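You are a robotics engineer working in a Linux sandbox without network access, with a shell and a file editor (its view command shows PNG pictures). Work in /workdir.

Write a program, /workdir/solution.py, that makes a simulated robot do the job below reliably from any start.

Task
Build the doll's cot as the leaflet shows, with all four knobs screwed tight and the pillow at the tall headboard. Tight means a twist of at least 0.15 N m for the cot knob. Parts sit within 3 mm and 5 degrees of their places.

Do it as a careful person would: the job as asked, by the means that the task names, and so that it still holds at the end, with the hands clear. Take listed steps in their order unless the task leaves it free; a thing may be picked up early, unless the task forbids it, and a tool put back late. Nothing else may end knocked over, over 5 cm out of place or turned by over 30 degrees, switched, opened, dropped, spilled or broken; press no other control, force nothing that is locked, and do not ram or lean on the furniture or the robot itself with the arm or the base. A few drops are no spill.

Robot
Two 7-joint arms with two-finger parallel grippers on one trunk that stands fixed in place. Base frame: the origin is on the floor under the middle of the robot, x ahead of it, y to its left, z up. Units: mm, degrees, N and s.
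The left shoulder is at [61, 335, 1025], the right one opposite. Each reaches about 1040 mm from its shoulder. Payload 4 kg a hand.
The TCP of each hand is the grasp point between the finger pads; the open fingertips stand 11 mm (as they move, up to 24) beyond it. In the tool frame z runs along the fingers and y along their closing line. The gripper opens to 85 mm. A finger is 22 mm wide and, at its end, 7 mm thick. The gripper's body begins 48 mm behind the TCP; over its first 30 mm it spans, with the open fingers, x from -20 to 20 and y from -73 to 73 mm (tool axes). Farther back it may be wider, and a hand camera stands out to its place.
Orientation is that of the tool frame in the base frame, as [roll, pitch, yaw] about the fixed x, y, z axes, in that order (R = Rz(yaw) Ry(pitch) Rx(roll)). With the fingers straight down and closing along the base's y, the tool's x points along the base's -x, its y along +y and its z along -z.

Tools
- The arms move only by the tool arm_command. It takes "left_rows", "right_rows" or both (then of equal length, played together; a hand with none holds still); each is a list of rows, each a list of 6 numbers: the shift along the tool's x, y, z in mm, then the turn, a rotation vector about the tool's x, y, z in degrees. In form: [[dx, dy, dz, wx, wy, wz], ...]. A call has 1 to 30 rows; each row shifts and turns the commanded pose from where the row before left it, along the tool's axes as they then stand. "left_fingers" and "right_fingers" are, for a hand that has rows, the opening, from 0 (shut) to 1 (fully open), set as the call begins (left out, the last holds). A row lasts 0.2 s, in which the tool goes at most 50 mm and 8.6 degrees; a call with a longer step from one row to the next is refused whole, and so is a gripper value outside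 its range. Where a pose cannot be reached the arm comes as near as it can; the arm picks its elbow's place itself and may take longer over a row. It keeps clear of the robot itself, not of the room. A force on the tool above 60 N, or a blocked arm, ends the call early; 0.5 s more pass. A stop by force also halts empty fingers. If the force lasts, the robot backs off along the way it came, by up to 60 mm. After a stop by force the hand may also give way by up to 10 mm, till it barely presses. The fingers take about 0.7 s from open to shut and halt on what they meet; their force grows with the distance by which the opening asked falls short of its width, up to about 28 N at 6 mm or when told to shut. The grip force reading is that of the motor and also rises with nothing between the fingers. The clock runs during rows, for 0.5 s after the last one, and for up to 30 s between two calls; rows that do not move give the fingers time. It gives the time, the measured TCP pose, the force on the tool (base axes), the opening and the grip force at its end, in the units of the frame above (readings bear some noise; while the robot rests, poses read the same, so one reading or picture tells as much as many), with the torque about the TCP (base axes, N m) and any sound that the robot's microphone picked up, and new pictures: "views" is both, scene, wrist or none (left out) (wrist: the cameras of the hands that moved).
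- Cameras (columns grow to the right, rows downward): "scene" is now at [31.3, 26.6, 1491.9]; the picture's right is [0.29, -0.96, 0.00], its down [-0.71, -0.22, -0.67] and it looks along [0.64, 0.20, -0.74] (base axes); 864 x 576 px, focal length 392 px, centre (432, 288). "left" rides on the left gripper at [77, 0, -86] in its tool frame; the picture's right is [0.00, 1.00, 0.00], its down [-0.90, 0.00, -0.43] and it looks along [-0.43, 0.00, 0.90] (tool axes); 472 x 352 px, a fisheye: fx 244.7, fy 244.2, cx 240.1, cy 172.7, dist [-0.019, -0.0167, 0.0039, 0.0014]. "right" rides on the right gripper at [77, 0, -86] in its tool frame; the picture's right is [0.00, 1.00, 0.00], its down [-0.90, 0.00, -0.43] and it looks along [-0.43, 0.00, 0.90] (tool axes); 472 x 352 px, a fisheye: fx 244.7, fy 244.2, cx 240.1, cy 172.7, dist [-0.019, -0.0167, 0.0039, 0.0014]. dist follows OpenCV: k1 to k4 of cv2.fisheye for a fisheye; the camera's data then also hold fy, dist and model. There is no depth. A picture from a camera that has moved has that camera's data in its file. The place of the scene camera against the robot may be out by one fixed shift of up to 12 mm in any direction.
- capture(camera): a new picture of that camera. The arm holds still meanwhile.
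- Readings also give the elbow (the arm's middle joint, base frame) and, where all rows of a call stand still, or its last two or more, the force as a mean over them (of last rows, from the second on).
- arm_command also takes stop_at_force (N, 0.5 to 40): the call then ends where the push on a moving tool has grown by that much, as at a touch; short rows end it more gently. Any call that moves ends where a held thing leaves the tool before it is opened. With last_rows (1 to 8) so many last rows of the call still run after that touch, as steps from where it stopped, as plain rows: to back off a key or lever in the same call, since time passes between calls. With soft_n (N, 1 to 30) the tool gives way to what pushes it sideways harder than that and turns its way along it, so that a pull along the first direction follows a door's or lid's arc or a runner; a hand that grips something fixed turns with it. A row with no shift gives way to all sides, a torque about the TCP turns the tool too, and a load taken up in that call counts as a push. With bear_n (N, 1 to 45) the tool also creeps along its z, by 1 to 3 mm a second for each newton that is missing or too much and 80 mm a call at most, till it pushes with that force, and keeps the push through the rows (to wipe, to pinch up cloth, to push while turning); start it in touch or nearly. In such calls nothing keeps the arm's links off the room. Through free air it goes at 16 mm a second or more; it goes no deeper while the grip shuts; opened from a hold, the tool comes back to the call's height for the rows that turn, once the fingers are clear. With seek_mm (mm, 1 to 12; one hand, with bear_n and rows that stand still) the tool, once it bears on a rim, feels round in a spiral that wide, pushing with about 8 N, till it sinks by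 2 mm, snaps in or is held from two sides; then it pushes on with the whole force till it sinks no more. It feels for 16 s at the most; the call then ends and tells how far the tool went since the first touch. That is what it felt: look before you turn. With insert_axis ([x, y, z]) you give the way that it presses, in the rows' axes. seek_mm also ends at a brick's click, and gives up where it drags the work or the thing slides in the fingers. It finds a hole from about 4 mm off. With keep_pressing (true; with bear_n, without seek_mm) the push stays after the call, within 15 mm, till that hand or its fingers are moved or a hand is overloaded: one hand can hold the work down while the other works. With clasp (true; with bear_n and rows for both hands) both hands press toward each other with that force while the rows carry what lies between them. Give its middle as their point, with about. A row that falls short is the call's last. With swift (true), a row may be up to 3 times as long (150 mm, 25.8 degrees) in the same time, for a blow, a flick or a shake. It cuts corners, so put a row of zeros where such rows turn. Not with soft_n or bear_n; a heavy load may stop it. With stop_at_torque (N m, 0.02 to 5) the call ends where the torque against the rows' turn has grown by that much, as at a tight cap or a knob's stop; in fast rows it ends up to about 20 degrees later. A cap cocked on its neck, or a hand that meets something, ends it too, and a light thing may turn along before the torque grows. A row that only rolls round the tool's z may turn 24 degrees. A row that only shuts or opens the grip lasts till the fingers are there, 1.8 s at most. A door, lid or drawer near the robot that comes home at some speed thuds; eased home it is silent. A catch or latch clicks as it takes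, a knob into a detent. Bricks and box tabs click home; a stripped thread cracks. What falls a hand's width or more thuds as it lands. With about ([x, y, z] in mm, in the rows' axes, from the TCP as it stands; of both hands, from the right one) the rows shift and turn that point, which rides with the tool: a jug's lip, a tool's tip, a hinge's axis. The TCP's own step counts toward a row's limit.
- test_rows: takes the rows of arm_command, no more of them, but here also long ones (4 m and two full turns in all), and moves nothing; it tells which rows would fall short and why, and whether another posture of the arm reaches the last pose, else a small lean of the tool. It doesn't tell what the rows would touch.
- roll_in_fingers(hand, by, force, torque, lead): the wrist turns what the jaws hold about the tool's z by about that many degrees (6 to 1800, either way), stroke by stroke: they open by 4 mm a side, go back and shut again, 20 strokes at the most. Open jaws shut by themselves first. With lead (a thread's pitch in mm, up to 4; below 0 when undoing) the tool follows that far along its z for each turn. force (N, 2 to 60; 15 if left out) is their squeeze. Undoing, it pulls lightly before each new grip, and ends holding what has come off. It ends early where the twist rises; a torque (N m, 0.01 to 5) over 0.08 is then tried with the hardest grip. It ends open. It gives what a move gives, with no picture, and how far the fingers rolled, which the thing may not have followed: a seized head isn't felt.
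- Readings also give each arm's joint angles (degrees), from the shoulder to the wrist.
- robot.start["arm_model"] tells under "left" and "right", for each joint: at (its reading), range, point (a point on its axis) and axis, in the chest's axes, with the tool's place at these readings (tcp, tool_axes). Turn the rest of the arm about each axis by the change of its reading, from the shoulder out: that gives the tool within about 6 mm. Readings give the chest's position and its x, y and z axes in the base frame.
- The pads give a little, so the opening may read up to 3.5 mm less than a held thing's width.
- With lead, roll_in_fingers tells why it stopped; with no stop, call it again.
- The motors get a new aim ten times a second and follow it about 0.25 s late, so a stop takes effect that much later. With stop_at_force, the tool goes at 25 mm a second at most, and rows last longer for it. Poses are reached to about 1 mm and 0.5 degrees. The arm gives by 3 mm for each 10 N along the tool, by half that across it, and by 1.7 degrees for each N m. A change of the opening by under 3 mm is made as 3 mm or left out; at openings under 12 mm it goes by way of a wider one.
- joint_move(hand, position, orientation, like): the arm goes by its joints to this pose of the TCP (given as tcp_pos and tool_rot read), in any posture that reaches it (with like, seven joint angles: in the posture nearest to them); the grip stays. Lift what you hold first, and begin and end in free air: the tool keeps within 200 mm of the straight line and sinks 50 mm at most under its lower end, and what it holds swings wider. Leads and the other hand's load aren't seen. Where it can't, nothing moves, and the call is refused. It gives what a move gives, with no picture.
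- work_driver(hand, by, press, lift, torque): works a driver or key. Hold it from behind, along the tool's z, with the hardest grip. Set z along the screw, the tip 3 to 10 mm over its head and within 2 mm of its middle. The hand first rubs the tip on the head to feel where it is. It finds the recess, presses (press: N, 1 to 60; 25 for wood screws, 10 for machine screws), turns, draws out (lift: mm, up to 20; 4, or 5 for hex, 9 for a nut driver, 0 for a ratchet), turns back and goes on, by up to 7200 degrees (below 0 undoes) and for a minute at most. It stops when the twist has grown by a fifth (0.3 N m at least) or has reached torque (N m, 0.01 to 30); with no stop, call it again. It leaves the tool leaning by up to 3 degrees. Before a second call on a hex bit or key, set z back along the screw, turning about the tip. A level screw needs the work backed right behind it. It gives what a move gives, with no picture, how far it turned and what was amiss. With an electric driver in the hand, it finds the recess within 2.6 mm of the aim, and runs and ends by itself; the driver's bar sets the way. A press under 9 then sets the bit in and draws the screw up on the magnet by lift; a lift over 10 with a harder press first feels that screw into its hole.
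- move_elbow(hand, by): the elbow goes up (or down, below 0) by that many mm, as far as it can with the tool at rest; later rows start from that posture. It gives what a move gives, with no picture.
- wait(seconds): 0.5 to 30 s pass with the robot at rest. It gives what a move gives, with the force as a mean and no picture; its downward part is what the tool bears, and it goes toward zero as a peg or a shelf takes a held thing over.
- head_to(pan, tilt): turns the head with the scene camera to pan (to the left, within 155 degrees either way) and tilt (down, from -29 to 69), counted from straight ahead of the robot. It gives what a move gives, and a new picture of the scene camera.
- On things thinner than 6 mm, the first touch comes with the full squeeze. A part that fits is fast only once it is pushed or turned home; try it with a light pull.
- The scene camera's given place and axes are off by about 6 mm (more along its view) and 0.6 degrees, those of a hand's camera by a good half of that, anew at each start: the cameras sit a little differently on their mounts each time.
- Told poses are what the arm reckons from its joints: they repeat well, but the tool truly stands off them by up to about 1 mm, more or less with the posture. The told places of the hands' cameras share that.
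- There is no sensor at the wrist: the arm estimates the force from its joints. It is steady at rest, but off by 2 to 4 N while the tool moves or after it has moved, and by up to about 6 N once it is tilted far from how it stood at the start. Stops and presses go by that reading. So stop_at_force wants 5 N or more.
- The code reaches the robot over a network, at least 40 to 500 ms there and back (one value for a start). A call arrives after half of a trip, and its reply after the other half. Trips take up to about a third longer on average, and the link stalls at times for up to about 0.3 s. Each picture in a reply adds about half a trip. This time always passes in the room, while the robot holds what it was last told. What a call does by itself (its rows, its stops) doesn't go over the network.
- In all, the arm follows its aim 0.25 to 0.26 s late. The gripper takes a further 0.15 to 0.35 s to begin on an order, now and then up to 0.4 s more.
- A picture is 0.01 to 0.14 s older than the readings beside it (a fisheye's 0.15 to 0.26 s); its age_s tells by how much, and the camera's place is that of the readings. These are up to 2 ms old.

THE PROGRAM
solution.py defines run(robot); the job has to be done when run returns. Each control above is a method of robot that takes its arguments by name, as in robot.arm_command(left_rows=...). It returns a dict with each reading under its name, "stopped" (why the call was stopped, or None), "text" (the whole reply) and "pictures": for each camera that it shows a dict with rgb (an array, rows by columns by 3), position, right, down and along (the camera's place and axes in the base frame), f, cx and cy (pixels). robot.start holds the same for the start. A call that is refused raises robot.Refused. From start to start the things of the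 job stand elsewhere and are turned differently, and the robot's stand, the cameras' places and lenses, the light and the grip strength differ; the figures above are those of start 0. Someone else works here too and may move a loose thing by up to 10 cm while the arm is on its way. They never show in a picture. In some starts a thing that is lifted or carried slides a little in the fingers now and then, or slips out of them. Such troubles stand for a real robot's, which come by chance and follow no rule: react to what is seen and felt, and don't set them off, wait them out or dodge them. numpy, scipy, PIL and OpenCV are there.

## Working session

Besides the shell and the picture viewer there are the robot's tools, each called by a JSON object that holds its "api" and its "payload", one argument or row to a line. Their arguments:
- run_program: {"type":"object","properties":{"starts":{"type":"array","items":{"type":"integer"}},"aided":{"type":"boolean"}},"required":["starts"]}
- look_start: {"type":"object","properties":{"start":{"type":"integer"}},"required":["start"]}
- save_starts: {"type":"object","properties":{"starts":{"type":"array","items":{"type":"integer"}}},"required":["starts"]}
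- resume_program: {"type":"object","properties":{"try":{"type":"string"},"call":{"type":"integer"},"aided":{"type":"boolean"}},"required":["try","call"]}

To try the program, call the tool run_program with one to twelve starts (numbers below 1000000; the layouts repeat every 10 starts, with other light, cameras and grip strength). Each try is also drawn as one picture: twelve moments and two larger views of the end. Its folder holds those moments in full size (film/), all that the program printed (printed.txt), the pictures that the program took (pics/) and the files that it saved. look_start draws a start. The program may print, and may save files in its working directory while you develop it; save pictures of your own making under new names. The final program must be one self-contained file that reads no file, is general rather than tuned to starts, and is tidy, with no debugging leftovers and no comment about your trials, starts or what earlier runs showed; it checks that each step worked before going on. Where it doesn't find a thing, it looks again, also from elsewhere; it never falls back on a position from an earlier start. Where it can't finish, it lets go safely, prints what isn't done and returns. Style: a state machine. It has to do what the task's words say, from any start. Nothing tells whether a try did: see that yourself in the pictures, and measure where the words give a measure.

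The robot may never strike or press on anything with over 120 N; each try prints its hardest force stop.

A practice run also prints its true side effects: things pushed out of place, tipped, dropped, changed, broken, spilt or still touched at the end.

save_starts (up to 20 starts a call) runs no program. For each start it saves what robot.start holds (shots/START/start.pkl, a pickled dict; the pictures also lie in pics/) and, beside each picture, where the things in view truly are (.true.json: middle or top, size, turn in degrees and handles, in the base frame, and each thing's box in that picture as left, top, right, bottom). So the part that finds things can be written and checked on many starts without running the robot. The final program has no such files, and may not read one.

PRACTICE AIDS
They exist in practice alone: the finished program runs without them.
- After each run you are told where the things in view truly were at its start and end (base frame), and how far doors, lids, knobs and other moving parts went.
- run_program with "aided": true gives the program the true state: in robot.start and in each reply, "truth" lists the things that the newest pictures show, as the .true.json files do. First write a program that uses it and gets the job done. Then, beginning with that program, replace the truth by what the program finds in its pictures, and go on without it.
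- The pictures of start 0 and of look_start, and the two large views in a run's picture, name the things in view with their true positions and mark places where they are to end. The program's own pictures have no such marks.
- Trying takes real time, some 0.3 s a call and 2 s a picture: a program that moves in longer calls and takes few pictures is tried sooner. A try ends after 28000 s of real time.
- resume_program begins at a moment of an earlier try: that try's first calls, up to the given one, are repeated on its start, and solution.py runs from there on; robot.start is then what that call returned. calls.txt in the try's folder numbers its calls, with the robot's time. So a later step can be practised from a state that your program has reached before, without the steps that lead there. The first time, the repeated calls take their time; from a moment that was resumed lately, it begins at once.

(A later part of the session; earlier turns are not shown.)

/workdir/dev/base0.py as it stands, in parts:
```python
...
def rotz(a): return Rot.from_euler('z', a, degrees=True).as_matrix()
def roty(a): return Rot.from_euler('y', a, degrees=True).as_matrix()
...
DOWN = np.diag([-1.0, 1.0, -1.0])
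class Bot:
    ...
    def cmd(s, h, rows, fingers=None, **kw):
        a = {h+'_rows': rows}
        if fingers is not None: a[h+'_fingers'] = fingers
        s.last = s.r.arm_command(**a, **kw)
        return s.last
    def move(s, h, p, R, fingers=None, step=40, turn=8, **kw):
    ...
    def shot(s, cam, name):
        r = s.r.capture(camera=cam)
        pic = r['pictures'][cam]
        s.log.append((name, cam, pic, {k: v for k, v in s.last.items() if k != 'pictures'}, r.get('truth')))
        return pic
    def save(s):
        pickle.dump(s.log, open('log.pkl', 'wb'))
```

{"api": "run_program", "payload": {
  "starts": [0],
  "aided": true
}}

```text
start 0: the program ran to its end; ended at 47 s after 41 calls; force stops 0; side effects: none; picture: runs/002_start0/film.png
truly, at the start (base frame, mm): cot base middle [802.0, 255.0, 764.0], turned -98.0 degrees; cot headboard middle [749.0, 549.0, 748.0], turned -168.0 degrees; cot footboard middle [829.0, -23.0, 748.0], turned -147.0 degrees; cot spindle middle [580.0, 565.0, 798.0], turned -90.0 degrees; cot spindle middle [580.0, 525.0, 798.0], turned -90.0 degrees; cot spindle middle [580.0, 485.0, 798.0], turned -90.0 degrees; cot spindle middle [580.0, 445.0, 798.0], turned -90.0 degrees; cot spindle middle [620.0, 565.0, 798.0], turned -90.0 degrees; cot spindle middle [620.0, 525.0, 798.0], turned -90.0 degrees; cot spindle middle [620.0, 485.0, 798.0], turned -90.0 degrees; cot spindle middle [620.0, 445.0, 798.0], turned -90.0 degrees; cot rail middle [554.0, 241.0, 747.0], turned -78.0 degrees; cot rail middle [632.0, 233.0, 747.0], turned 95.0 degrees; cot pillow middle [641.0, -93.0, 751.0], turned -64.0 degrees; cot knob middle [538.0, 73.0, 754.0], turned 165.0 degrees; cot knob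 middle [556.0, -6.0, 754.0], turned -109.0 degrees
truly, at the end (base frame, mm): cot base middle [802.0, 255.0, 764.0], turned -98.0 degrees; cot headboard middle [749.0, 549.0, 748.0], turned -168.0 degrees; cot footboard middle [829.0, -23.0, 748.0], turned -147.0 degrees; cot spindle middle [580.0, 485.0, 798.0], turned -90.0 degrees; cot spindle middle [580.0, 445.0, 798.0], turned -90.0 degrees; cot spindle middle [620.0, 565.0, 798.0], turned -90.0 degrees; cot spindle middle [620.0, 525.0, 798.0], turned -90.0 degrees; cot spindle middle [620.0, 485.0, 798.0], turned -90.0 degrees; cot spindle middle [620.0, 445.0, 798.0], turned -90.0 degrees; cot rail middle [554.0, 241.0, 747.0], turned -78.0 degrees; cot rail middle [632.0, 233.0, 747.0], turned 95.0 degrees; cot pillow middle [641.0, -93.0, 751.0], turned -64.0 degrees; cot knob middle [538.0, 73.0, 754.0], turned 165.0 degrees; cot knob middle [557.0, -84.0, 754.0], turned -110.0 degrees; cot knob middle [681.0, 53.0, 754.0], turned -43.0 degrees; cot knob middle [594.0, 54.0, 754.0], turned -91.0 degrees
]
right_opening: 85.1
right_grasp_force: 0.1
right_joint angles: [6.8, 5.2, 2.3, 100.4, -0.3, 74.4, 175.5]
right_elbow: [99.0, -331.0, 1444.1]
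right joints allow a turn about the tool's z of: [350.0, 0.0]
chest position: [-0.1, 0.2, 1024.8]
chest axes: [[1.0, 0.0, 0.0], [0.0, 1.0, 0.0], [0.0, 0.0, 1.0]]
head pan, tilt: [17.0, 47.6]
dict_keys(['stopped', 'text', 'taken', 'truth', 'pictures'])
taken
left to [779.8 549.  969.6] err [-140.8  -46.8   25.7] [ -0.1  -10.7   -0.07] F [0.3, -1.4, 0.7] op 85.1 t 6.2 
left to [780.8 549.  839.5] err [-140.1  -46.5  152.4] [ -0.1  -10.7   -0.07] F [-0.9, -2.1, 1.0] op 85.1 t 7.1 
left to [731.4 549.  862.7] err [0.6 1.3 0.3] [ 0.3  0.2 -0. ] F [1.2, -1.2, 1.0] op 85.1 t 8.9 
left to [697.  549.  934.9] err [-1.1 -0.5 -0.6] [-0.1 -0.2 -0. ] F [-0.2, -0.1, 0.8] op 85.1 t 10.1 
left to [591.  505.  944.6] err [-0.3 -0.2  0.4] [ 0.  -0.4  0.1] F [0.9, -0.5, 0.0] op 85.1 t 11.5 
left to [512.  505.  900.1] err [0.1 0.1 0.5] [ 0.09  0.5  -0.05] F [1.1, -0.4, 1.4] op 85.1 t 13.3 
left to [631.  240.  939.6] err [-5.9 12.  -1.5] [ 0.09 -2.4  -0.04] F [-1.2, -0.9, 0.2] op 85.1 t 16.6 
left to [599.6 300.  826.5] err [ 0.5 -0.6 -0. ] [-0.4 -0.4 -0.1] F [-0.7, -0.7, 1.0] op 85.1 t 18.4 
left to [782.9 255.  961.1] err [-59.9  15.1 -45.2] [-0.1  -3.4  -0.09] F [-0.4, -1.2, -0.4] op 85.1 t 22.2 
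left to [749.6 340.  846.5] err [-0.4  0.1  0.2] [ 0.2 -0.1  0.1] F [-0.7, -0.2, 0.8] op 85.1 t 23.6 
left to [670.2 255.  864.4] err [-0.4 -0.3  0.7] [-0.09 -0.    0.05] F [2.1, 0.8, 0.7] op 85.1 t 25.5 
left to [ 791.3  255.  1008.2] err [1.  0.5 0.4] [-0.08  0.5   0.04] F [1.5, 0.8, 1.5] op 85.1 t 27.3 
left to [882.3 330.  966.7] err [-0.1 -0.5  0.5] [ 0.15 -0.2   0.03] F [2.0, -0.6, 2.2] op 85.1 t 29.0 
left to [882.3 180.  966.7] err [ 0.   0.4 -0.4] [ 0.23 -0.3   0.09] F [2.2, -0.6, 1.8] op 85.1 t 30.6 
left to [ 500.  450. 1050.] err [ 0.4  0.9 -0.1] [-0.5 -0.2 -0. ] F [1.1, -1.7, 0.3] op 85.1 t 33.7 
right to [631.    0.  939.6] err [-42.9 -52.3  18.6] [ 0.01 -4.9   0.2 ] F [-0.3, 2.7, 4.0] op 85.1 t 36.7 
right to [517.4  -6.  816.1] err [ 0.  -0.3  0.9] [ 0.35  0.4  -0.2 ] F [-0.3, 2.5, 3.5] op 85.1 t 39.6 
right to [823.2 -23.  892.9] err [-99.    4.9 -24. ] [ 1.0e-01 -1.3e+01 -1.0e-02] F [0.8, 0.9, 1.4] op 85.1 t 42.8 
right to [820.  -23.  844.6] err [-94.2   4.4  23.1] [ 0.2  -3.1   0.01] F [-0.5, 1.2, 2.9] op 85.1 t 44.1 
right to [781.3 -50.5 827.4] err [0.1 0.  0.1] [ 0.15 -0.26 -0.  ] F [-2.3, -1.5, 2.4] op 85.1 t 46.5
```

```bash
cd /workdir; ls runs/002_start0 runs/002_start0/pics | head -70 | tr '\n' ' '; head -c 1500 runs/002_start0/printed.txt; head -5 runs/002_start0/calls.txt
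cat > dev/mont.py <<'EOF'
import sys,pickle,cv2,numpy as np
def mont(ims,cols,out,scale=1,labels=None):
    o=[]
    for i,im in enumerate(ims):
        im=cv2.resize(im,None,fx=scale,fy=scale,interpolation=cv2.INTER_CUBIC)
        if labels: cv2.putText(im,str(labels[i]),(5,18),0,0.6,(0,255,255),2)
        o.append(im)
    H=max(a.shape[0] for a in o);W=max(a.shape[1] for a in o)
    o=[np.pad(a,((0,H-a.shape[0]),(0,W-a.shape[1]),(0,0))) for a in o]
    while len(o)%cols:o.append(o[0]*0)
    cv2.imwrite(out,np.vstack([np.hstack(o[i:i+cols]) for i in range(0,len(o),cols)]))
if __name__=='__main__':
    L=pickle.load(open(sys.argv[1],'rb'))
    names=sys.argv[4:]
    S=[l for n in names for l in L if l[0]==n]
    mont([l[2]['rgb'][:,:,::-1].copy() for l in S],int(sys.argv[2]),'/workdir/pics/m.png',float(sys.argv[3]),[l[0] for l in S])
EOF
python3 dev/mont.py runs/002_start0/log.pkl 2 1.7 head_b head_c spin_b foot_c
```

```text
runs/002_start0: calls.txt film film.png log.pkl pics printed.txt solution.py  runs/002_start0/pics: 000_left.json 000_left.png 000_right.json 000_right.png 000_scene.json 000_scene.png 002_scene.json 002_scene.png 004_left.json 004_left.png 006_left.json 006_left.png 009_left.json 009_left.png 011_left.json 011_left.png 013_left.json 013_left.png 015_left.json 015_left.png 018_left.json 018_left.png 020_left.json 020_left.png 023_left.json 023_left.png 025_left.json 025_left.png 027_left.json 027_left.png 030_left.json 030_left.png 032_left.json 032_left.png 034_left.json 034_left.png 038_right.json 038_right.png 041_right.json 041_right.png 043_right.json 043_right.png 045_right.json 045_right.png 048_right.json 048_right.png ['Refused', '__class__', '__copy__', '__deepcopy__', '__delattr__', '__dict__', '__dir__', '__doc__', '__eq__', '__firstlineno__',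 '__format__', '__ge__', '__getattr__', '__getattribute__', '__getstate__', '__gt__', '__hash__', '__init__', '__init_subclass__', '__le__', '__lt__', '__module__', '__ne__', '__new__', '__reduce__', '__reduce_ex__', '__repr__', '__setattr__', '__sizeof__', '__static_attributes__', '__str__', '__subclasshook__', '__weakref__', '_answer', '_n', 'start']
right to [ 400. -300. 1050.] err [ 0.3 -0.2  0. ] [ 0.1 -0.  -0.1] F [-2.0, 1.0, 2.8] op 85.1 t 2.6 
t: 2.6
left_tcp_pos: [445.5, 438.6, 1034.0]
left_tool_rot: [180.0, -0.1, -179.9]
left_force: [0.3, -0.2, -0.1]
left_torque: [0.14, 0.01, -0.1]
left_opening: 85.1
left_grasp_force: 0.0
left_joint angles: [8.2, 14.5, 31.1, 93.7, -7.7, 74.1, -155.8]
left_elbow: [168.0, 321.0, 1430.9]
right_tcp_pos: [400.3, -300.2, 1050.0]
right_tool_rot: [179.9, 0.0, 179.9]
right_force: [-2.0, 1.0, 2.8]
right_torque: [-0.12, -0.2, -0.02]
right_opening: 85.1
right_grasp_force: 0.1
right_joint angles: [6.8, 5.2, 2.3, 100.4, -0.3, 74.4, 175.5]
right_elbow: [99.0, -331.0, 1444.1]
right joints allow a turn about the tool's z of: [350.0, 0.0]
chest position: [-0.1, 0.2, 1024.8]
chest axes: [[1.0, 0.0, 0.0], [0.0, 1.0, 0.0], [0.0, 0.0, 1.0]]
head pan, tilt: [17.0, 47.6]
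dict_keys(['stopped', 'text', 'taken', 'truth', 'pictures'])
taken
left to [779.8 549.  969.6] err [-140.8  -46.8   25.7] [ -0.1  -10.7   -0.07] F [0.3, -1.4, 01 2.6 s arm_command
2 2.7 s capture
3 6.2 s arm_command
4 6.2 s capture
5 7.1 s arm_command
```

View /workdir/pics/m.png

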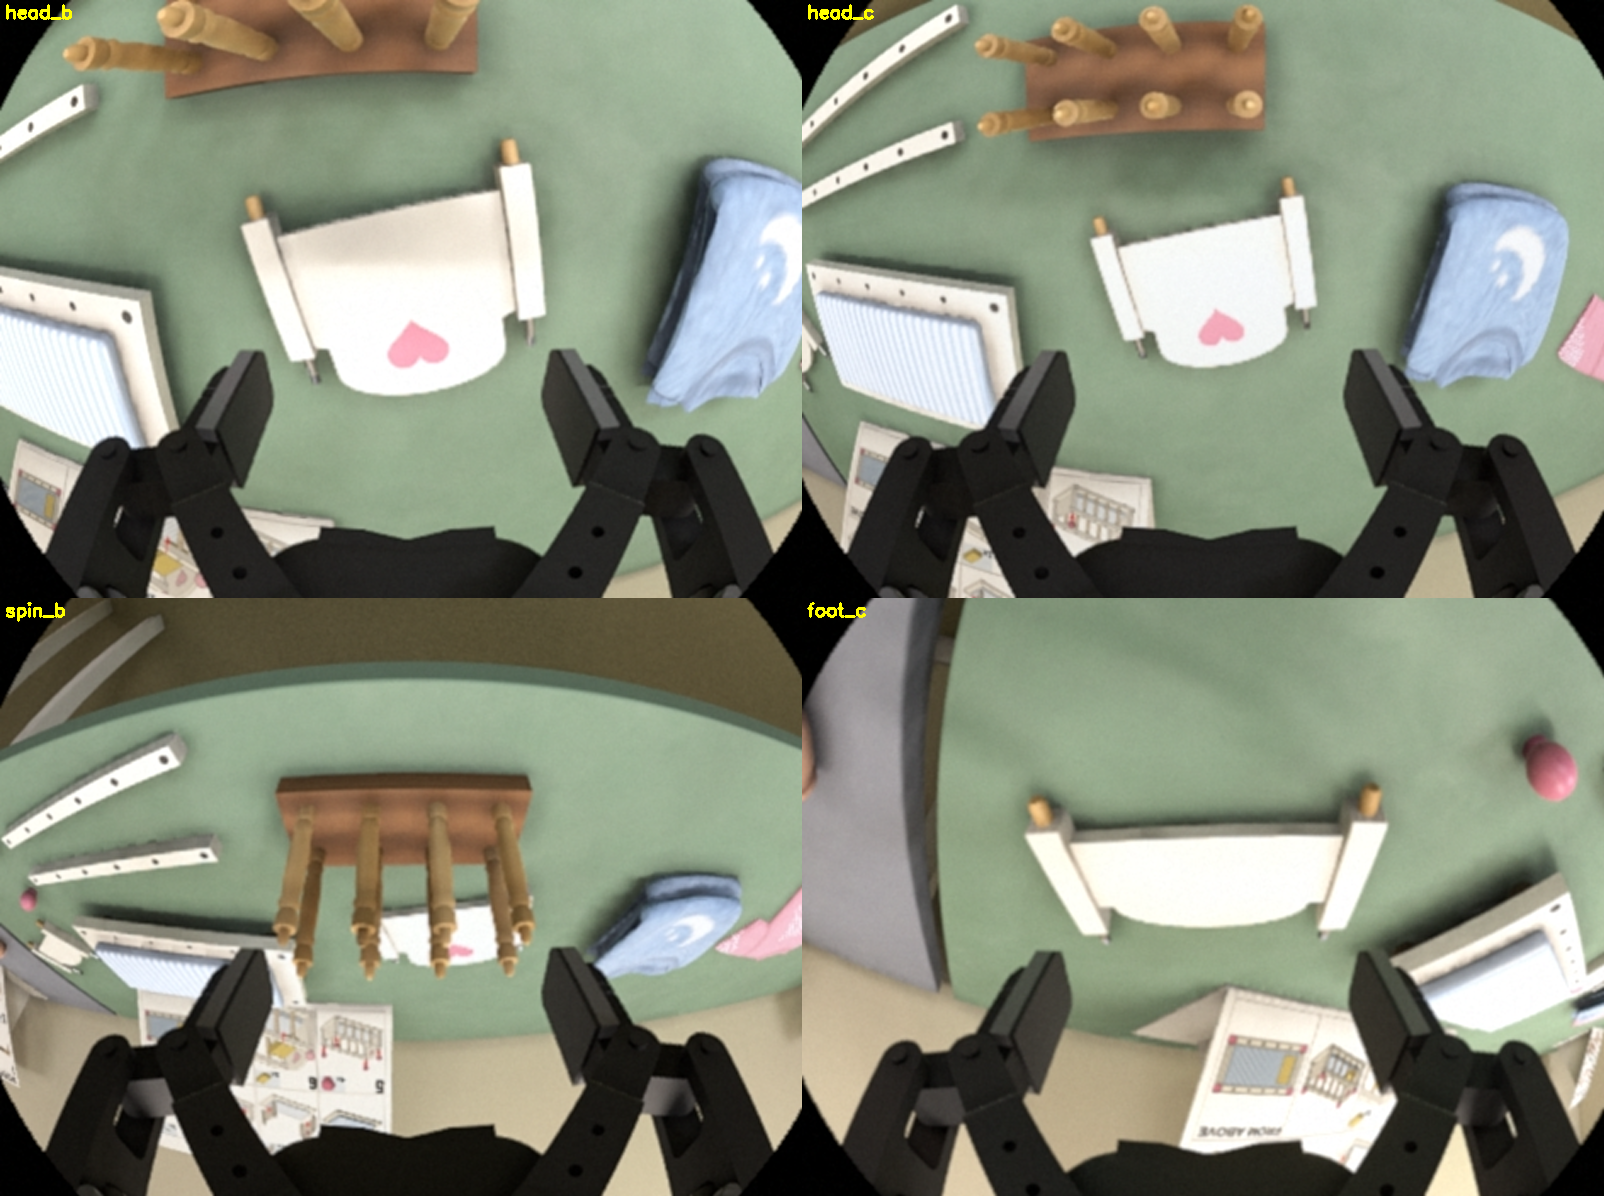

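```bash
cd /workdir; python3 dev/mont.py runs/002_start0/log.pkl 2 1.7 base_b base_c rail_b knob_b; cp pics/m.png pics/m1.png
python3 - <<'EOF'
import pickle,cv2,numpy as np,sys
sys.path.insert(0,'dev')
from mont import mont
L={l[0]:l for l in pickle.load(open('runs/002_start0/log.pkl','rb'))}
mont([L[n][2]['rgb'][::-1,::-1,::-1][60:330,60:410].copy() for n in ['leaf_b','leaf_c']],2,'pics/m.png',2.6)
EOF
```

```text
(no output)
```

View /workdir/pics/m1.png

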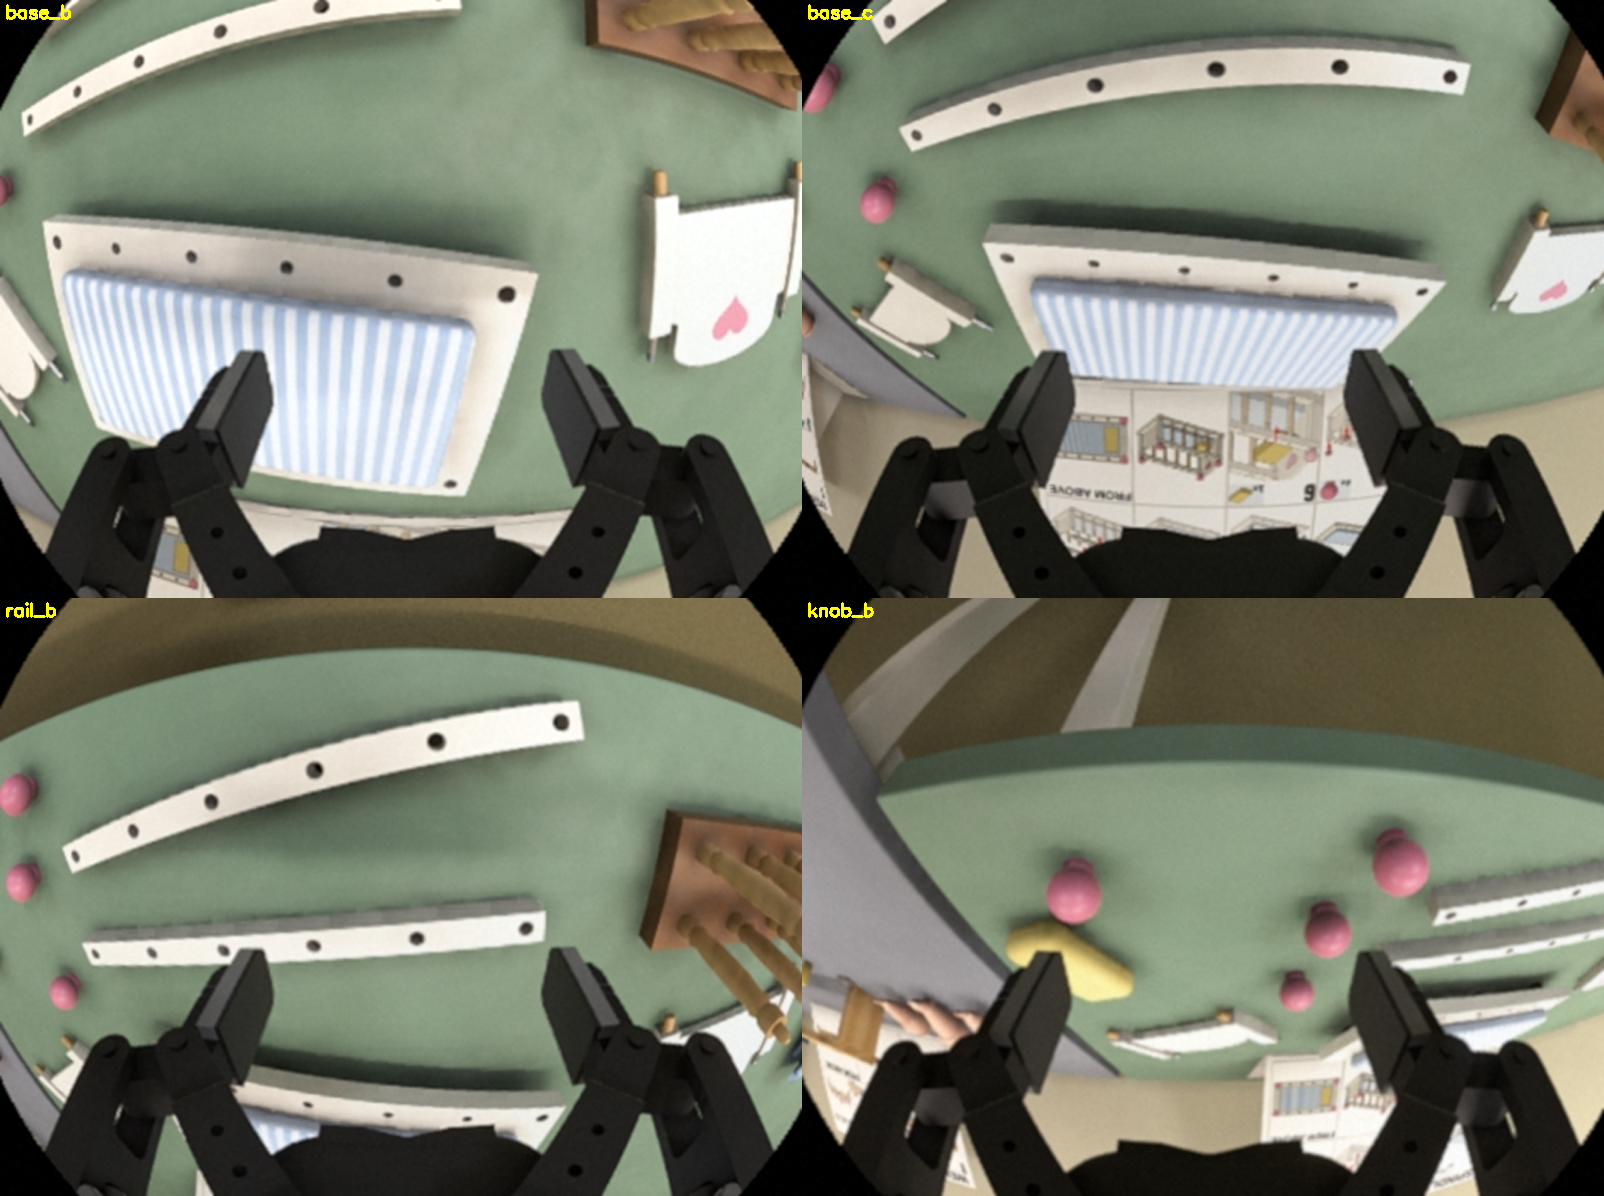

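View /workdir/pics/m.png

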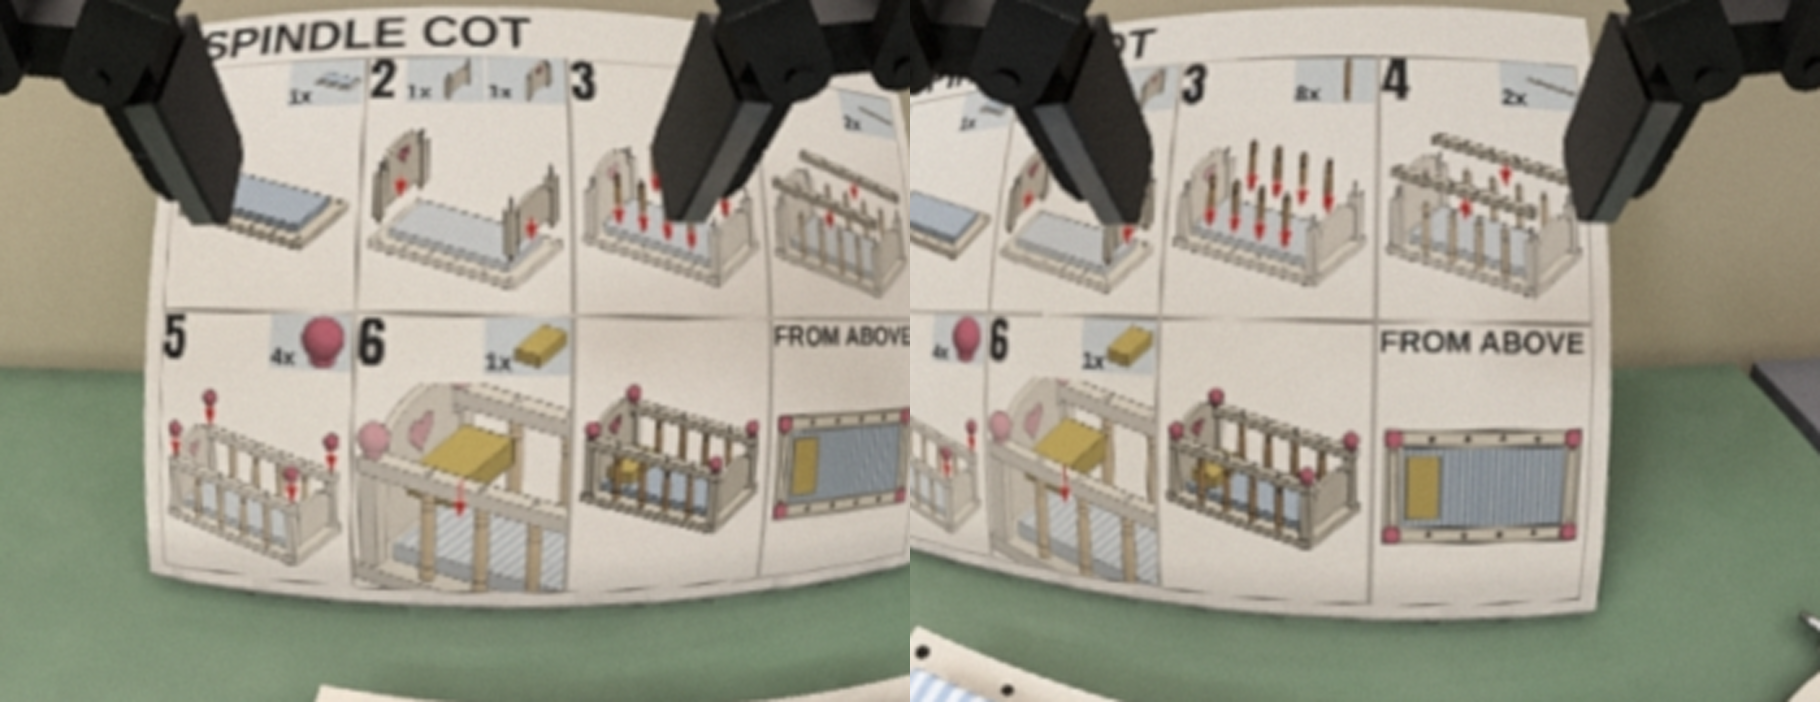

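```bash
cd /workdir; cat > dev/cam.py <<'EOF'
import numpy as np, cv2, pickle
from scipy.spatial.transform import Rotation as Rot
from scipy.optimize import least_squares
class Cam:
    def __init__(s,pic,corr=None):
        s.rgb=pic['rgb']; s.p=np.array(pic['position'],float)
        R=np.array([pic['right'],pic['down'],pic['along']],float).T
        u,_,vt=np.linalg.svd(R); s.R=u@vt
        if corr is not None:
            s.p=s.p+s.R@corr[:3]; s.R=s.R@Rot.from_rotvec(corr[3:6],degrees=True).as_matrix()
        s.f=np.array([pic['f'],pic.get('fy',pic['f'])]); s.c=np.array([pic['cx'],pic['cy']]); s.k=pic.get('dist')
    def proj(s,P):
        q=(np.asarray(P,float)-s.p)@s.R
        if s.k is None: return q[...,:2]/q[...,2:]*s.f+s.c
        r=np.hypot(q[...,0],q[...,1])+1e-9; t=np.arctan2(r,q[...,2]); t2=t*t; k=s.k
        d=t*(1+t2*(k[0]+t2*(k[1]+t2*(k[2]+t2*k[3]))))
        return q[...,:2]*(d/r)[...,None]*s.f+s.c
    def ray(s,uv):
        m=(np.asarray(uv,float)-s.c)/s.f
        if s.k is None: q=np.concatenate([m,np.ones_like(m[...,:1])],-1)
        else:
            d=np.hypot(m[...,0],m[...,1])+1e-9; t=d.copy(); k=s.k
            for _ in range(8):
                t2=t*t; t=d/(1+t2*(k[0]+t2*(k[1]+t2*(k[2]+t2*k[3]))))
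            q=np.concatenate([m*(np.sin(t)/d)[...,None],np.cos(t)[...,None]],-1)
        q=q@s.R.T
        return q/np.linalg.norm(q,axis=-1,keepdims=True)
    def hit(s,uv,z):
        r=s.ray(uv); return s.p+r*((z-s.p[2])/r[...,2:])
    def warp(s,o,ex,ey,w,h,res):
        a=(np.arange(int(w/res))+.5)*res-w/2; b=(np.arange(int(h/res))+.5)*res-h/2
        P=np.asarray(o,float)+a[None,:,None]*np.asarray(ex,float)+b[:,None,None]*np.asarray(ey,float)
        uv=s.proj(P).astype(np.float32)
        return cv2.remap(s.rgb,uv[...,0],uv[...,1],cv2.INTER_CUBIC)
def grid(im,w,h,res,step=10):
    im=np.ascontiguousarray(im[:,:,::-1]); o=im.copy()
    for v in np.arange(-(w//2//step)*step,w/2,step):
        x=int((v+w/2)/res); cv2.line(o,(x,0),(x,im.shape[0]),(0,0,255) if v%50==0 else (255,0,0),1)
        if v%20==0: cv2.putText(im,'%d'%v,(x-10,12),0,.4,(0,0,0),1)
    for v in np.arange(-(h//2//step)*step,h/2,step):
        y=int((v+h/2)/res); cv2.line(o,(0,y),(im.shape[1],y),(0,0,255) if v%50==0 else (255,0,0),1)
        if v%20==0: cv2.putText(im,'%d'%v,(0,y+4),0,.4,(0,0,0),1)
    return cv2.addWeighted(im,.75,o,.25,0)
def spots(rgb):
    g=rgb.astype(np.float32).mean(2)
    bg=cv2.morphologyEx(g,cv2.MORPH_CLOSE,cv2.getStructuringElement(cv2.MORPH_ELLIPSE,(17,17)))
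    d=(bg-g)/np.maximum(bg,1)
    n,lab,st,_=cv2.connectedComponentsWithStats(((d>.3)&(bg>130)).astype(np.uint8))
    out=[]
    for i in range(1,n):
        x,y,w,h,a=st[i]
        if a<4 or w>22 or h>22: continue
        m=cv2.dilate((lab==i).astype(np.uint8),np.ones((3,3),np.uint8))>0
        yy,xx=np.nonzero(m); wt=np.clip(d[m]-.1,0,.35)
        out.append([(xx*wt).sum()/wt.sum(),(yy*wt).sum()/wt.sum(),a])
    return np.array(out)
EOF
cat > dev/t1.py <<'EOF'
import sys; sys.path.insert(0,'dev')
from cam import *
np.set_printoptions(precision=2,suppress=True,linewidth=150)
L={l[0]:l for l in pickle.load(open('runs/002_start0/log.pkl','rb'))}
names=[n for n in L if L[n][1]=='left']
def fr(c,yaw):
    a=np.radians(yaw); return np.array(c,float),np.array([np.cos(a),np.sin(a),0]),np.array([-np.sin(a),np.cos(a),0])
pts=[]
c,ex,ey=fr([802,255,772],-98)
for sy in(-1,1):
    for x in(-122,-75,-25,25,75,122): pts.append(c+ex*x+ey*sy*66)
for c,yw in(([554,241,755],-78),([632,233,755],95)):
    c,ex,ey=fr(c,yw)
    for x in(-122,-75,-25,25,75,122): pts.append(c+ex*x)
pts=np.array(pts); corr=np.zeros(6)
S={n:spots(L[n][2]['rgb']) for n in names}
for tol in(9,4,2):
    obs=[]
    for n in names:
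        uv=Cam(L[n][2],corr).proj(pts)
        for i,u in enumerate(uv):
            if len(S[n])==0: continue
            d=np.hypot(*(S[n][:,:2]-u).T); j=d.argmin()
            if d[j]<tol and S[n][j,2]>7: obs.append((n,i,S[n][j,:2]))
    p0=pts.copy()
    def res(x):
        C={n:Cam(L[n][2],x[:6]) for n in names}; P=x[6:].reshape(-1,3)
        return np.r_[np.concatenate([C[n].proj(P[i])-u for n,i,u in obs]),(P-p0).ravel()*.01,x[:3]*.05,x[3:6]*.5]
    r=least_squares(res,np.r_[corr,pts.ravel()],loss='soft_l1',f_scale=.5)
    corr=r.x[:6]; pts=r.x[6:].reshape(-1,3)
    print(len(obs),corr,np.median(np.abs(r.fun[:2*len(obs)])))
cnt=np.bincount([o[1] for o in obs],minlength=24)
for k,(c,yw) in enumerate((([802,255,0],-98),([802,255,0],-98),([554,241,0],-78),([632,233,0],95))):
    c,ex,ey=fr(c,yw)
    for i in range(6*k,6*k+6): print(cnt[i],np.array([(pts[i]-c)@ex,(pts[i]-c)@ey,pts[i][2]]))
for n in names:
    e=np.array([Cam(L[n][2],corr).proj(pts[i])-u for m,i,u in obs if m==n])
    if len(e): print(n,len(e),e.mean(0),e.std(0))
np.save('dev/corr0.npy',corr)
EOF
python3 dev/t1.py
```

```text
130 [ 9.08  2.97 -1.58 -0.04  0.22  0.22] 0.2377772569524339
130 [15.82  2.91 -1.44 -0.06  0.2   0.22] 0.22791065314601866
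120 [19.13  3.09 -1.57 -0.06  0.18  0.2 ] 0.18146151818483958
7 [-140.33  -69.45  773.04]
6 [-90.37 -69.11 772.89]
4 [-42.5  -68.62 771.74]
4 [  5.56 -68.19 771.48]
4 [ 53.81 -67.83 771.16]
4 [103.86 -67.71 771.26]
7 [-141.1    62.32  773.3 ]
4 [-90.89  61.82 773.82]
3 [-41.88  60.76 776.87]
3 [  4.18  62.86 774.03]
2 [ 55.25  66.59 768.77]
2 [106.16  67.55 768.69]
7 [-139.74    2.93  756.23]
7 [-89.61   3.18 755.98]
7 [-41.47   3.48 756.03]
3 [  6.11   3.74 757.21]
3 [ 53.87   4.05 757.21]
4 [103.83   4.25 756.04]
5 [-104.45   -1.81  754.68]
5 [-54.4   -1.47 754.57]
4 [ -6.37  -1.22 753.47]
7 [ 41.97  -0.79 755.58]
9 [ 89.88  -0.3  755.45]
9 [139.84   0.31 755.88]
head_hi 7 [-0.24  0.29] [0.12 0.18]
head_a 8 [ 0.04 -0.16] [0.12 0.09]
head_c 8 [ 0.11 -0.34] [0.13 0.09]
spin_a 5 [0.02 1.1 ] [0.05 0.05]
spin_b 4 [ 0.06 -0.03] [0.05 0.1 ]
rail_a 17 [-0.05  0.29] [0.09 0.11]
rail_b 13 [ 0.4  -0.85] [0.48 0.64]
base_a 19 [-0.03 -0.04] [0.28 0.23]
base_b 12 [-0.35 -0.19] [0.46 0.32]
base_c 13 [-0.01  0.31] [0.19 0.4 ]
leaf_a 5 [ 0.94 -0.74] [0.68 0.14]
leaf_b 5 [-0.35  0.36] [0.37 0.24]
leaf_c 4 [-0.09  0.08] [0.05 0.36]
```

```bash
cd /workdir; cat > dev/t2.py <<'EOF'
import sys; sys.path.insert(0,'dev')
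from cam import *
from mont import mont
L={l[0]:l for l in pickle.load(open('runs/002_start0/log.pkl','rb'))}
corr=np.load('dev/corr0.npy'); corr[0]=1.5
def fr(c,yaw):
    a=np.radians(yaw); return np.array(c,float),np.array([np.cos(a),np.sin(a),0]),np.array([-np.sin(a),np.cos(a),0])
ims=[]
for n,c,yw,cr in(('head_b',[749,549,756],12,corr),('head_a',[749,549,756],12,corr),('foot_c',[829,-23,756],33,None),('foot_a',[829,-23,756],33,None)):
    c,ex,ey=fr(c,yw)
    ims.append(grid(Cam(L[n][2],cr).warp(c,ey,ex,180,160,.22),180,160,.22))
mont(ims,2,'pics/m.png')
EOF
python3 dev/t2.py
```

```text
(no output)
```

View /workdir/pics/m.png

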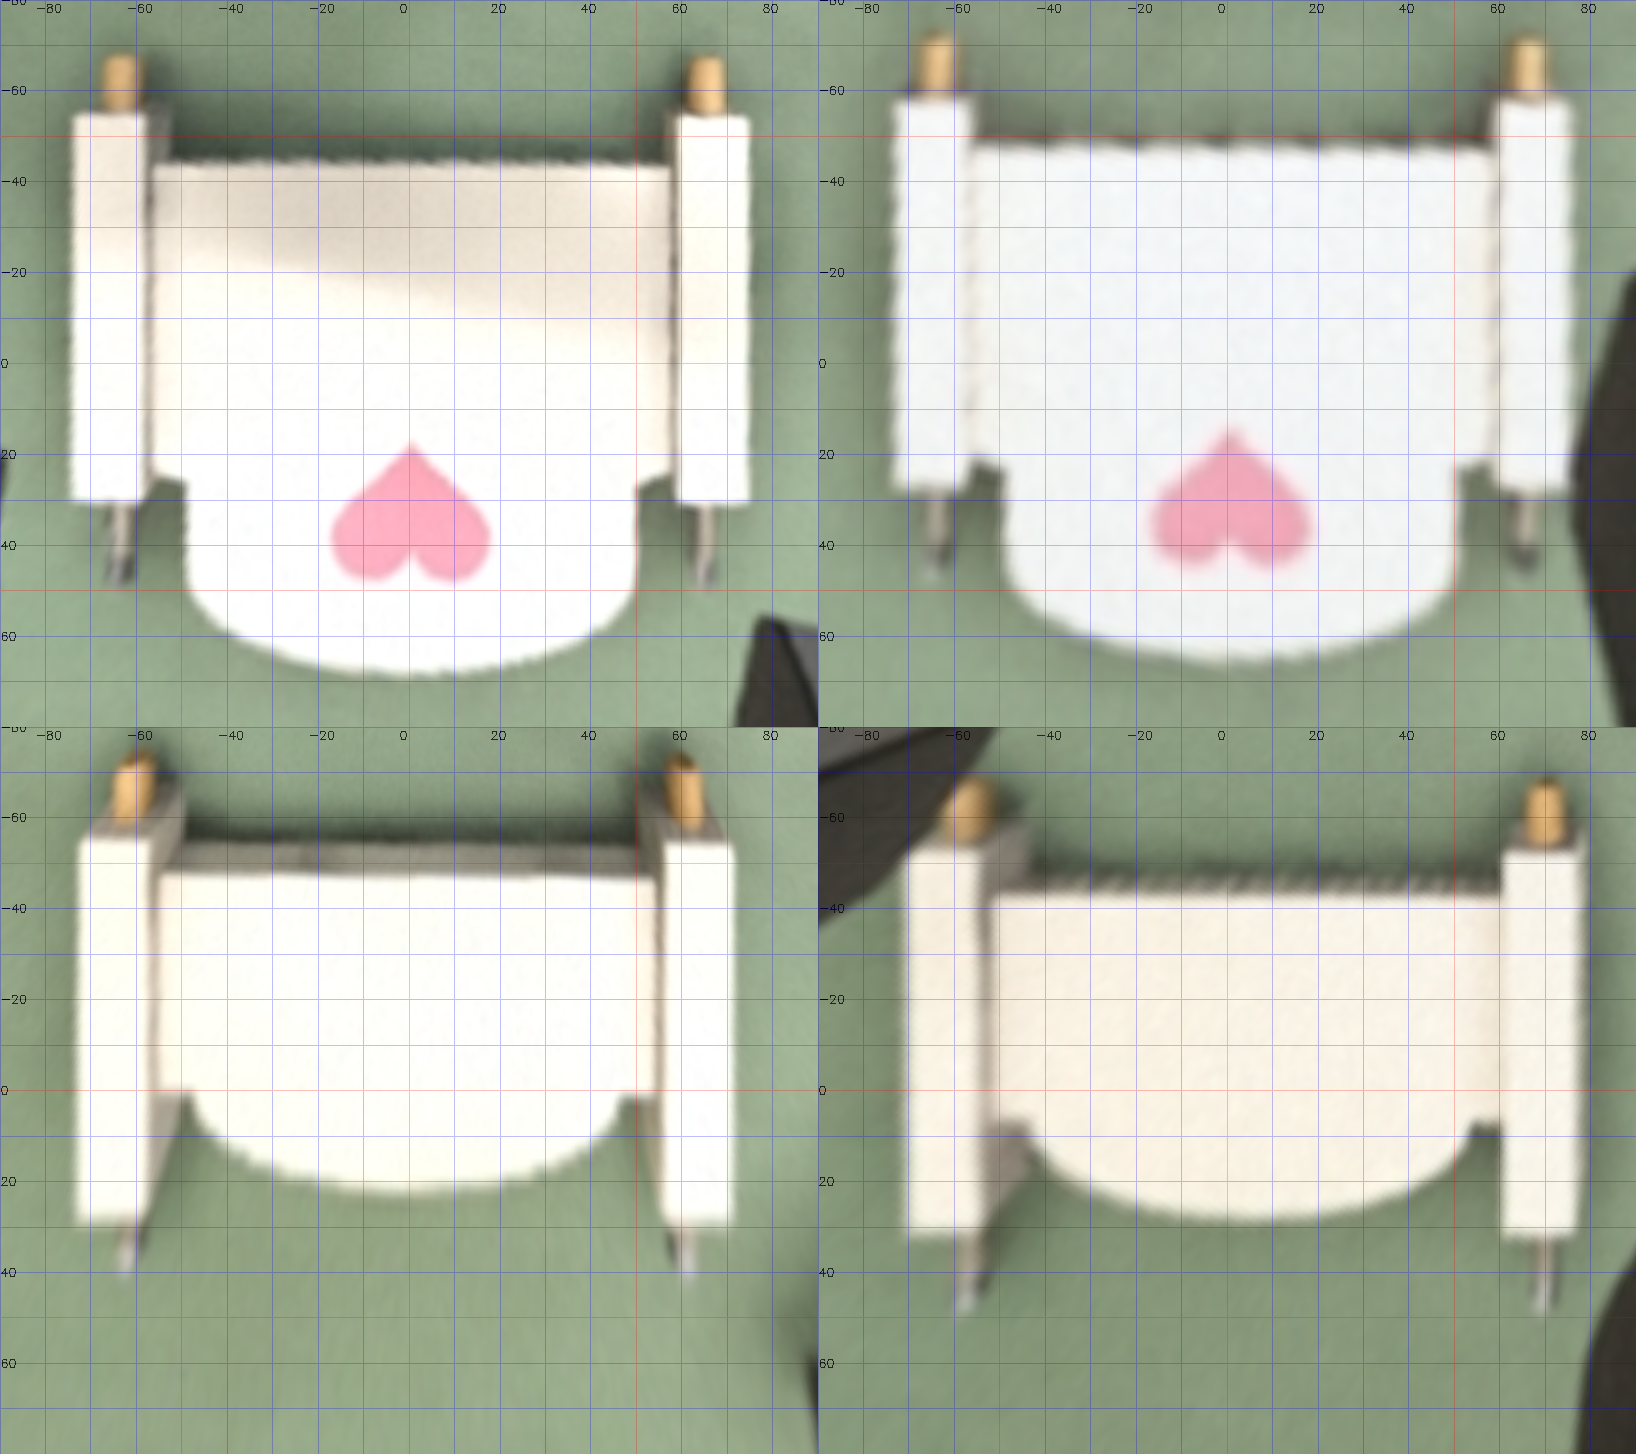

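```bash
cd /workdir
cat dev/base0.py > solution.py; cat >> solution.py <<'EOF'

def run(robot):
    b = Bot(robot)
    h='left'
    def show(tag):
        r=b.last; print(tag, r['t'], r[h+'_tcp_pos'], r[h+'_tool_rot'], r[h+'_force'], r[h+'_joint angles'], r[h+'_opening'])
    Z=[[0,0,0,0,0,0]]
    b.move('right', [400, -250, 1000], rotz(90)@DOWN)
    b.move(h,[600,300,920],rotz(-90)@DOWN); show('moved')
    for i in range(2):
        b.cmd(h,Z); show('zero')
    for i in range(4):
        b.cmd(h,[[0.3,0,0,0,0,0]]); show('x.3')
    b.cmd(h,[[40,0,0,0,0,0]]*2); show('x80')
    b.cmd(h,[[-40,0,0,0,0,0]]*2); show('x-80')
    b.cmd(h,[[40,0,0,0,0,0]]*2+Z*2); show('x80z')
    b.cmd(h,[[-40,0,0,0,0,0]]*2+Z*2); show('x-80z')
    r=robot.test_rows(left_rows=[[0,0,0,0,0,-170]]); print(r)
    r=robot.test_rows(left_rows=[[0,0,0,0,0,170]]); print(r)
    k=0
    for p,yaw,lean in (([670,250,900],-45,0),([670,250,900],-90,0),([670,250,900],-135,0),([670,250,900],-180,0),([670,250,900],-225,0),([670,250,900],-270,0),
                       ([670,330,880],-270,0),([600,200,870],-180,0),([740,200,870],-180,0),([740,330,880],-180,0),([720,250,880],-180,-25),([600,250,850],-180,-25),([670,280,860],-90,-25),([670,200,860],-90,0)):
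        R=roty(lean)@rotz(yaw)@DOWN
        b.move(h,p,R); b.cmd(h,Z*2); show('v'); b.shot(h,'c%d'%k); k+=1
    for f in (0.5,0.2,0.0):
        b.cmd(h,Z*6,f); show('f'); b.shot(h,'f%d'%(f*10))
    b.cmd(h,Z*6,1.0)
    for i,(p,yaw,lean) in enumerate((([560,505,880],-20,-50),([600,400,890],-90,0),([600,445,880],-90,0),([600,500,900],-180,0))):
        R=roty(lean)@rotz(yaw)@DOWN
        b.move(h,p,R); b.cmd(h,Z*2); show('v'); b.shot(h,'s%d'%i)
    b.save()
EOF
```

```text
(no output)
```

{"api": "run_program", "payload": {
  "starts": [1],
  "aided": true
}}

```text
start 1: the program ran to its end; ended at 100 s after 75 calls; force stops 0; side effects: none; picture: runs/003_start1/film.png
truly, at the start (base frame, mm): cot base middle [735.0, 249.0, 764.0], turned -91.0 degrees; cot headboard middle [775.0, 521.0, 748.0], turned -176.0 degrees; cot footboard middle [764.0, -11.0, 748.0], turned 153.0 degrees; cot spindle middle [580.0, 565.0, 798.0], turned -90.0 degrees; cot spindle middle [580.0, 525.0, 798.0], turned -90.0 degrees; cot spindle middle [580.0, 485.0, 798.0], turned -90.0 degrees; cot spindle middle [580.0, 445.0, 798.0], turned -90.0 degrees; cot spindle middle [620.0, 565.0, 798.0], turned -90.0 degrees; cot spindle middle [620.0, 525.0, 798.0], turned -90.0 degrees; cot spindle middle [620.0, 485.0, 798.0], turned -90.0 degrees; cot spindle middle [620.0, 445.0, 798.0], turned -90.0 degrees; cot rail middle [575.0, 248.0, 747.0], turned -91.0 degrees; cot rail middle [616.0, 248.0, 747.0], turned -93.0 degrees; cot pillow middle [601.0, -153.0, 751.0], turned 114.0 degrees; cot knob middle [598.0, -7.0, 754.0], turned -113.0 degrees; cot knob middle [535.0, 69.0, 754.0], turned -106.0 degrees
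truly, at the end (base frame, mm): cot base middle [735.0, 249.0, 764.0], turned -91.0 degrees; cot headboard middle [775.0, 521.0, 748.0], turned -176.0 degrees; cot footboard middle [764.0, -11.0, 748.0], turned 153.0 degrees; cot spindle middle [580.0, 565.0, 798.0], turned -90.0 degrees; cot spindle middle [580.0, 525.0, 798.0], turned -90.0 degrees; cot spindle middle [580.0, 485.0, 798.0], turned -90.0 degrees; cot spindle middle [580.0, 445.0, 798.0], turned -90.0 degrees; cot spindle middle [620.0, 565.0, 798.0], turned -90.0 degrees; cot spindle middle [620.0, 525.0, 798.0], turned -90.0 degrees; cot spindle middle [620.0, 485.0, 798.0], turned -90.0 degrees; cot spindle middle [620.0, 445.0, 798.0], turned -90.0 degrees; cot rail middle [575.0, 248.0, 747.0], turned -91.0 degrees; cot rail middle [616.0, 248.0, 747.0], turned -93.0 degrees; cot pillow middle [601.0, -153.0, 751.0], turned 114.0 degrees; cot knob middle [598.0, -7.0, 754.0], turned -113.0 degrees; cot knob middle [535.0, 69.0, 754.0], turned -106.0 degrees
 -18.3, 76.8, 14.1, 61.5, -23.9] 85.2
left to [740. 200. 870.] err [-0.5 -0.4 -0.5] [-0.2  0.3  0.1] F [0.3, 0.3, 0.7] op 85.2 t 49.7 
v 50.8 [740.2, 200.1, 870.0] [179.8, 0.1, 0.2] [1.0, 0.5, 1.1] [7.1, 65.4, -15.6, 30.0, 14.0, 85.7, -15.1] 85.2
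left to [740. 330. 880.] err [ 0.7 -1.   0.8] [ 0.  -0.  -0.4] F [-0.7, 1.0, -0.6] op 85.2 t 53.5 
v 55.5 [740.2, 330.0, 880.4] [-180.0, 0.1, -0.4] [-0.4, 0.7, -0.2] [-4.2, 62.1, -15.5, 35.4, 13.7, 83.7, -4.4] 85.2
left to [720. 250. 880.] err [ 0.4 -0.5  0.2] [ 0.36 -0.2   0.17] F [1.0, 0.7, 1.7] op 85.2 t 57.6 
v 58.7 [720.5, 250.0, 879.9] [-179.6, -25.1, 0.1] [0.8, 1.0, 1.6] [-2.9, 43.4, -20.3, 83.1, 33.5, 34.3, -33.8] 85.2
left to [600. 250. 850.] err [-0.2 -0.5  0.3] [-0.09 -0.3  -0.24] F [2.0, -0.3, 1.5] op 85.2 t 60.9 
v 62.0 [600.0, 249.7, 849.9] [179.9, -25.2, -0.1] [2.2, -0.5, 1.3] [4.1, 33.0, -9.5, 110.0, 38.4, 15.7, -46.0] 85.2
left to [670. 280. 860.] err [-0.5  0.1 -0.9] [-0.1  0.3  0.2] F [1.5, 0.8, 0.8] op 85.2 t 65.5 
v 66.7 [669.3, 280.3, 859.4] [155.3, 0.0, 90.1] [1.8, 1.0, 0.7] [7.5, 37.4, 2.6, 96.5, 2.1, 21.5, -97.6] 85.2
left to [670. 200. 860.] err [0.5 0.2 0.9] [-0.1 -0.1 -0.1] F [2.3, 0.3, 1.5] op 85.2 t 68.7 
v 69.8 [670.5, 200.3, 860.5] [179.9, 0.2, 89.9] [2.4, 0.3, 1.2] [12.6, 51.7, 1.7, 59.7, -1.6, 68.4, -100.8] 85.2
f 72.8 [670.5, 200.3, 860.5] [179.9, 0.2, 89.9] [2.3, 0.5, 1.2] [12.6, 51.7, 1.7, 59.7, -1.6, 68.4, -100.8] 42.7
f 75.6 [670.5, 200.3, 860.5] [179.9, 0.2, 89.9] [2.5, 0.4, 1.3] [12.6, 51.7, 1.7, 59.7, -1.6, 68.4, -100.8] 16.8
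f 78.4 [670.5, 200.3, 860.5] [179.9, 0.2, 89.9] [2.4, 0.4, 1.4] [12.6, 51.7, 1.7, 59.7, -1.6, 68.4, -100.8] 0.0
left to [560. 505. 880.] err [ 0.  -1.2 -0.9] [ 0.16 -0.04  0.18] F [0.9, 0.0, 1.7] op 85.2 t 85.5 
v 87.4 [559.0, 504.8, 880.4] [157.5, 46.0, 150.5] [0.9, 0.1, 1.5] [-73.6, 50.1, -59.2, 130.0, -21.7, -27.5, -93.5] 85.2
left to [600. 400. 890.] err [-0.8  0.8 -0.2] [ 0.   0.3 -0.3] F [1.9, 0.9, -0.9] op 85.2 t 90.7 
v 91.9 [599.4, 400.5, 890.1] [-179.8, 0.1, 89.8] [2.7, 0.6, -1.1] [-12.6, 40.1, -8.8, 78.5, 6.4, 62.1, -87.0] 85.2
left to [600. 445. 880.] err [ 0.4 -0.6 -0.5] [ 0.1 -0.3 -0.2] F [1.2, 1.4, 0.8] op 85.2 t 93.5 
v 94.7 [600.4, 444.8, 879.8] [179.7, -0.2, 89.8] [1.0, 1.1, 0.9] [-17.4, 41.6, -9.6, 77.9, 7.4, 60.8, -83.2] 85.2
left to [600. 500. 900.] err [-0.2  0.1  0. ] [-0.  -0.   0.2] F [3.3, 1.4, 0.5] op 85.2 t 98.3 
v 99.5 [599.8, 500.0, 900.0] [180.0, 0.0, 0.2] [3.4, 1.0, 0.4] [-33.4, 45.7, -31.5, 71.9, 23.6, 68.7, 1.0] 85.2
```

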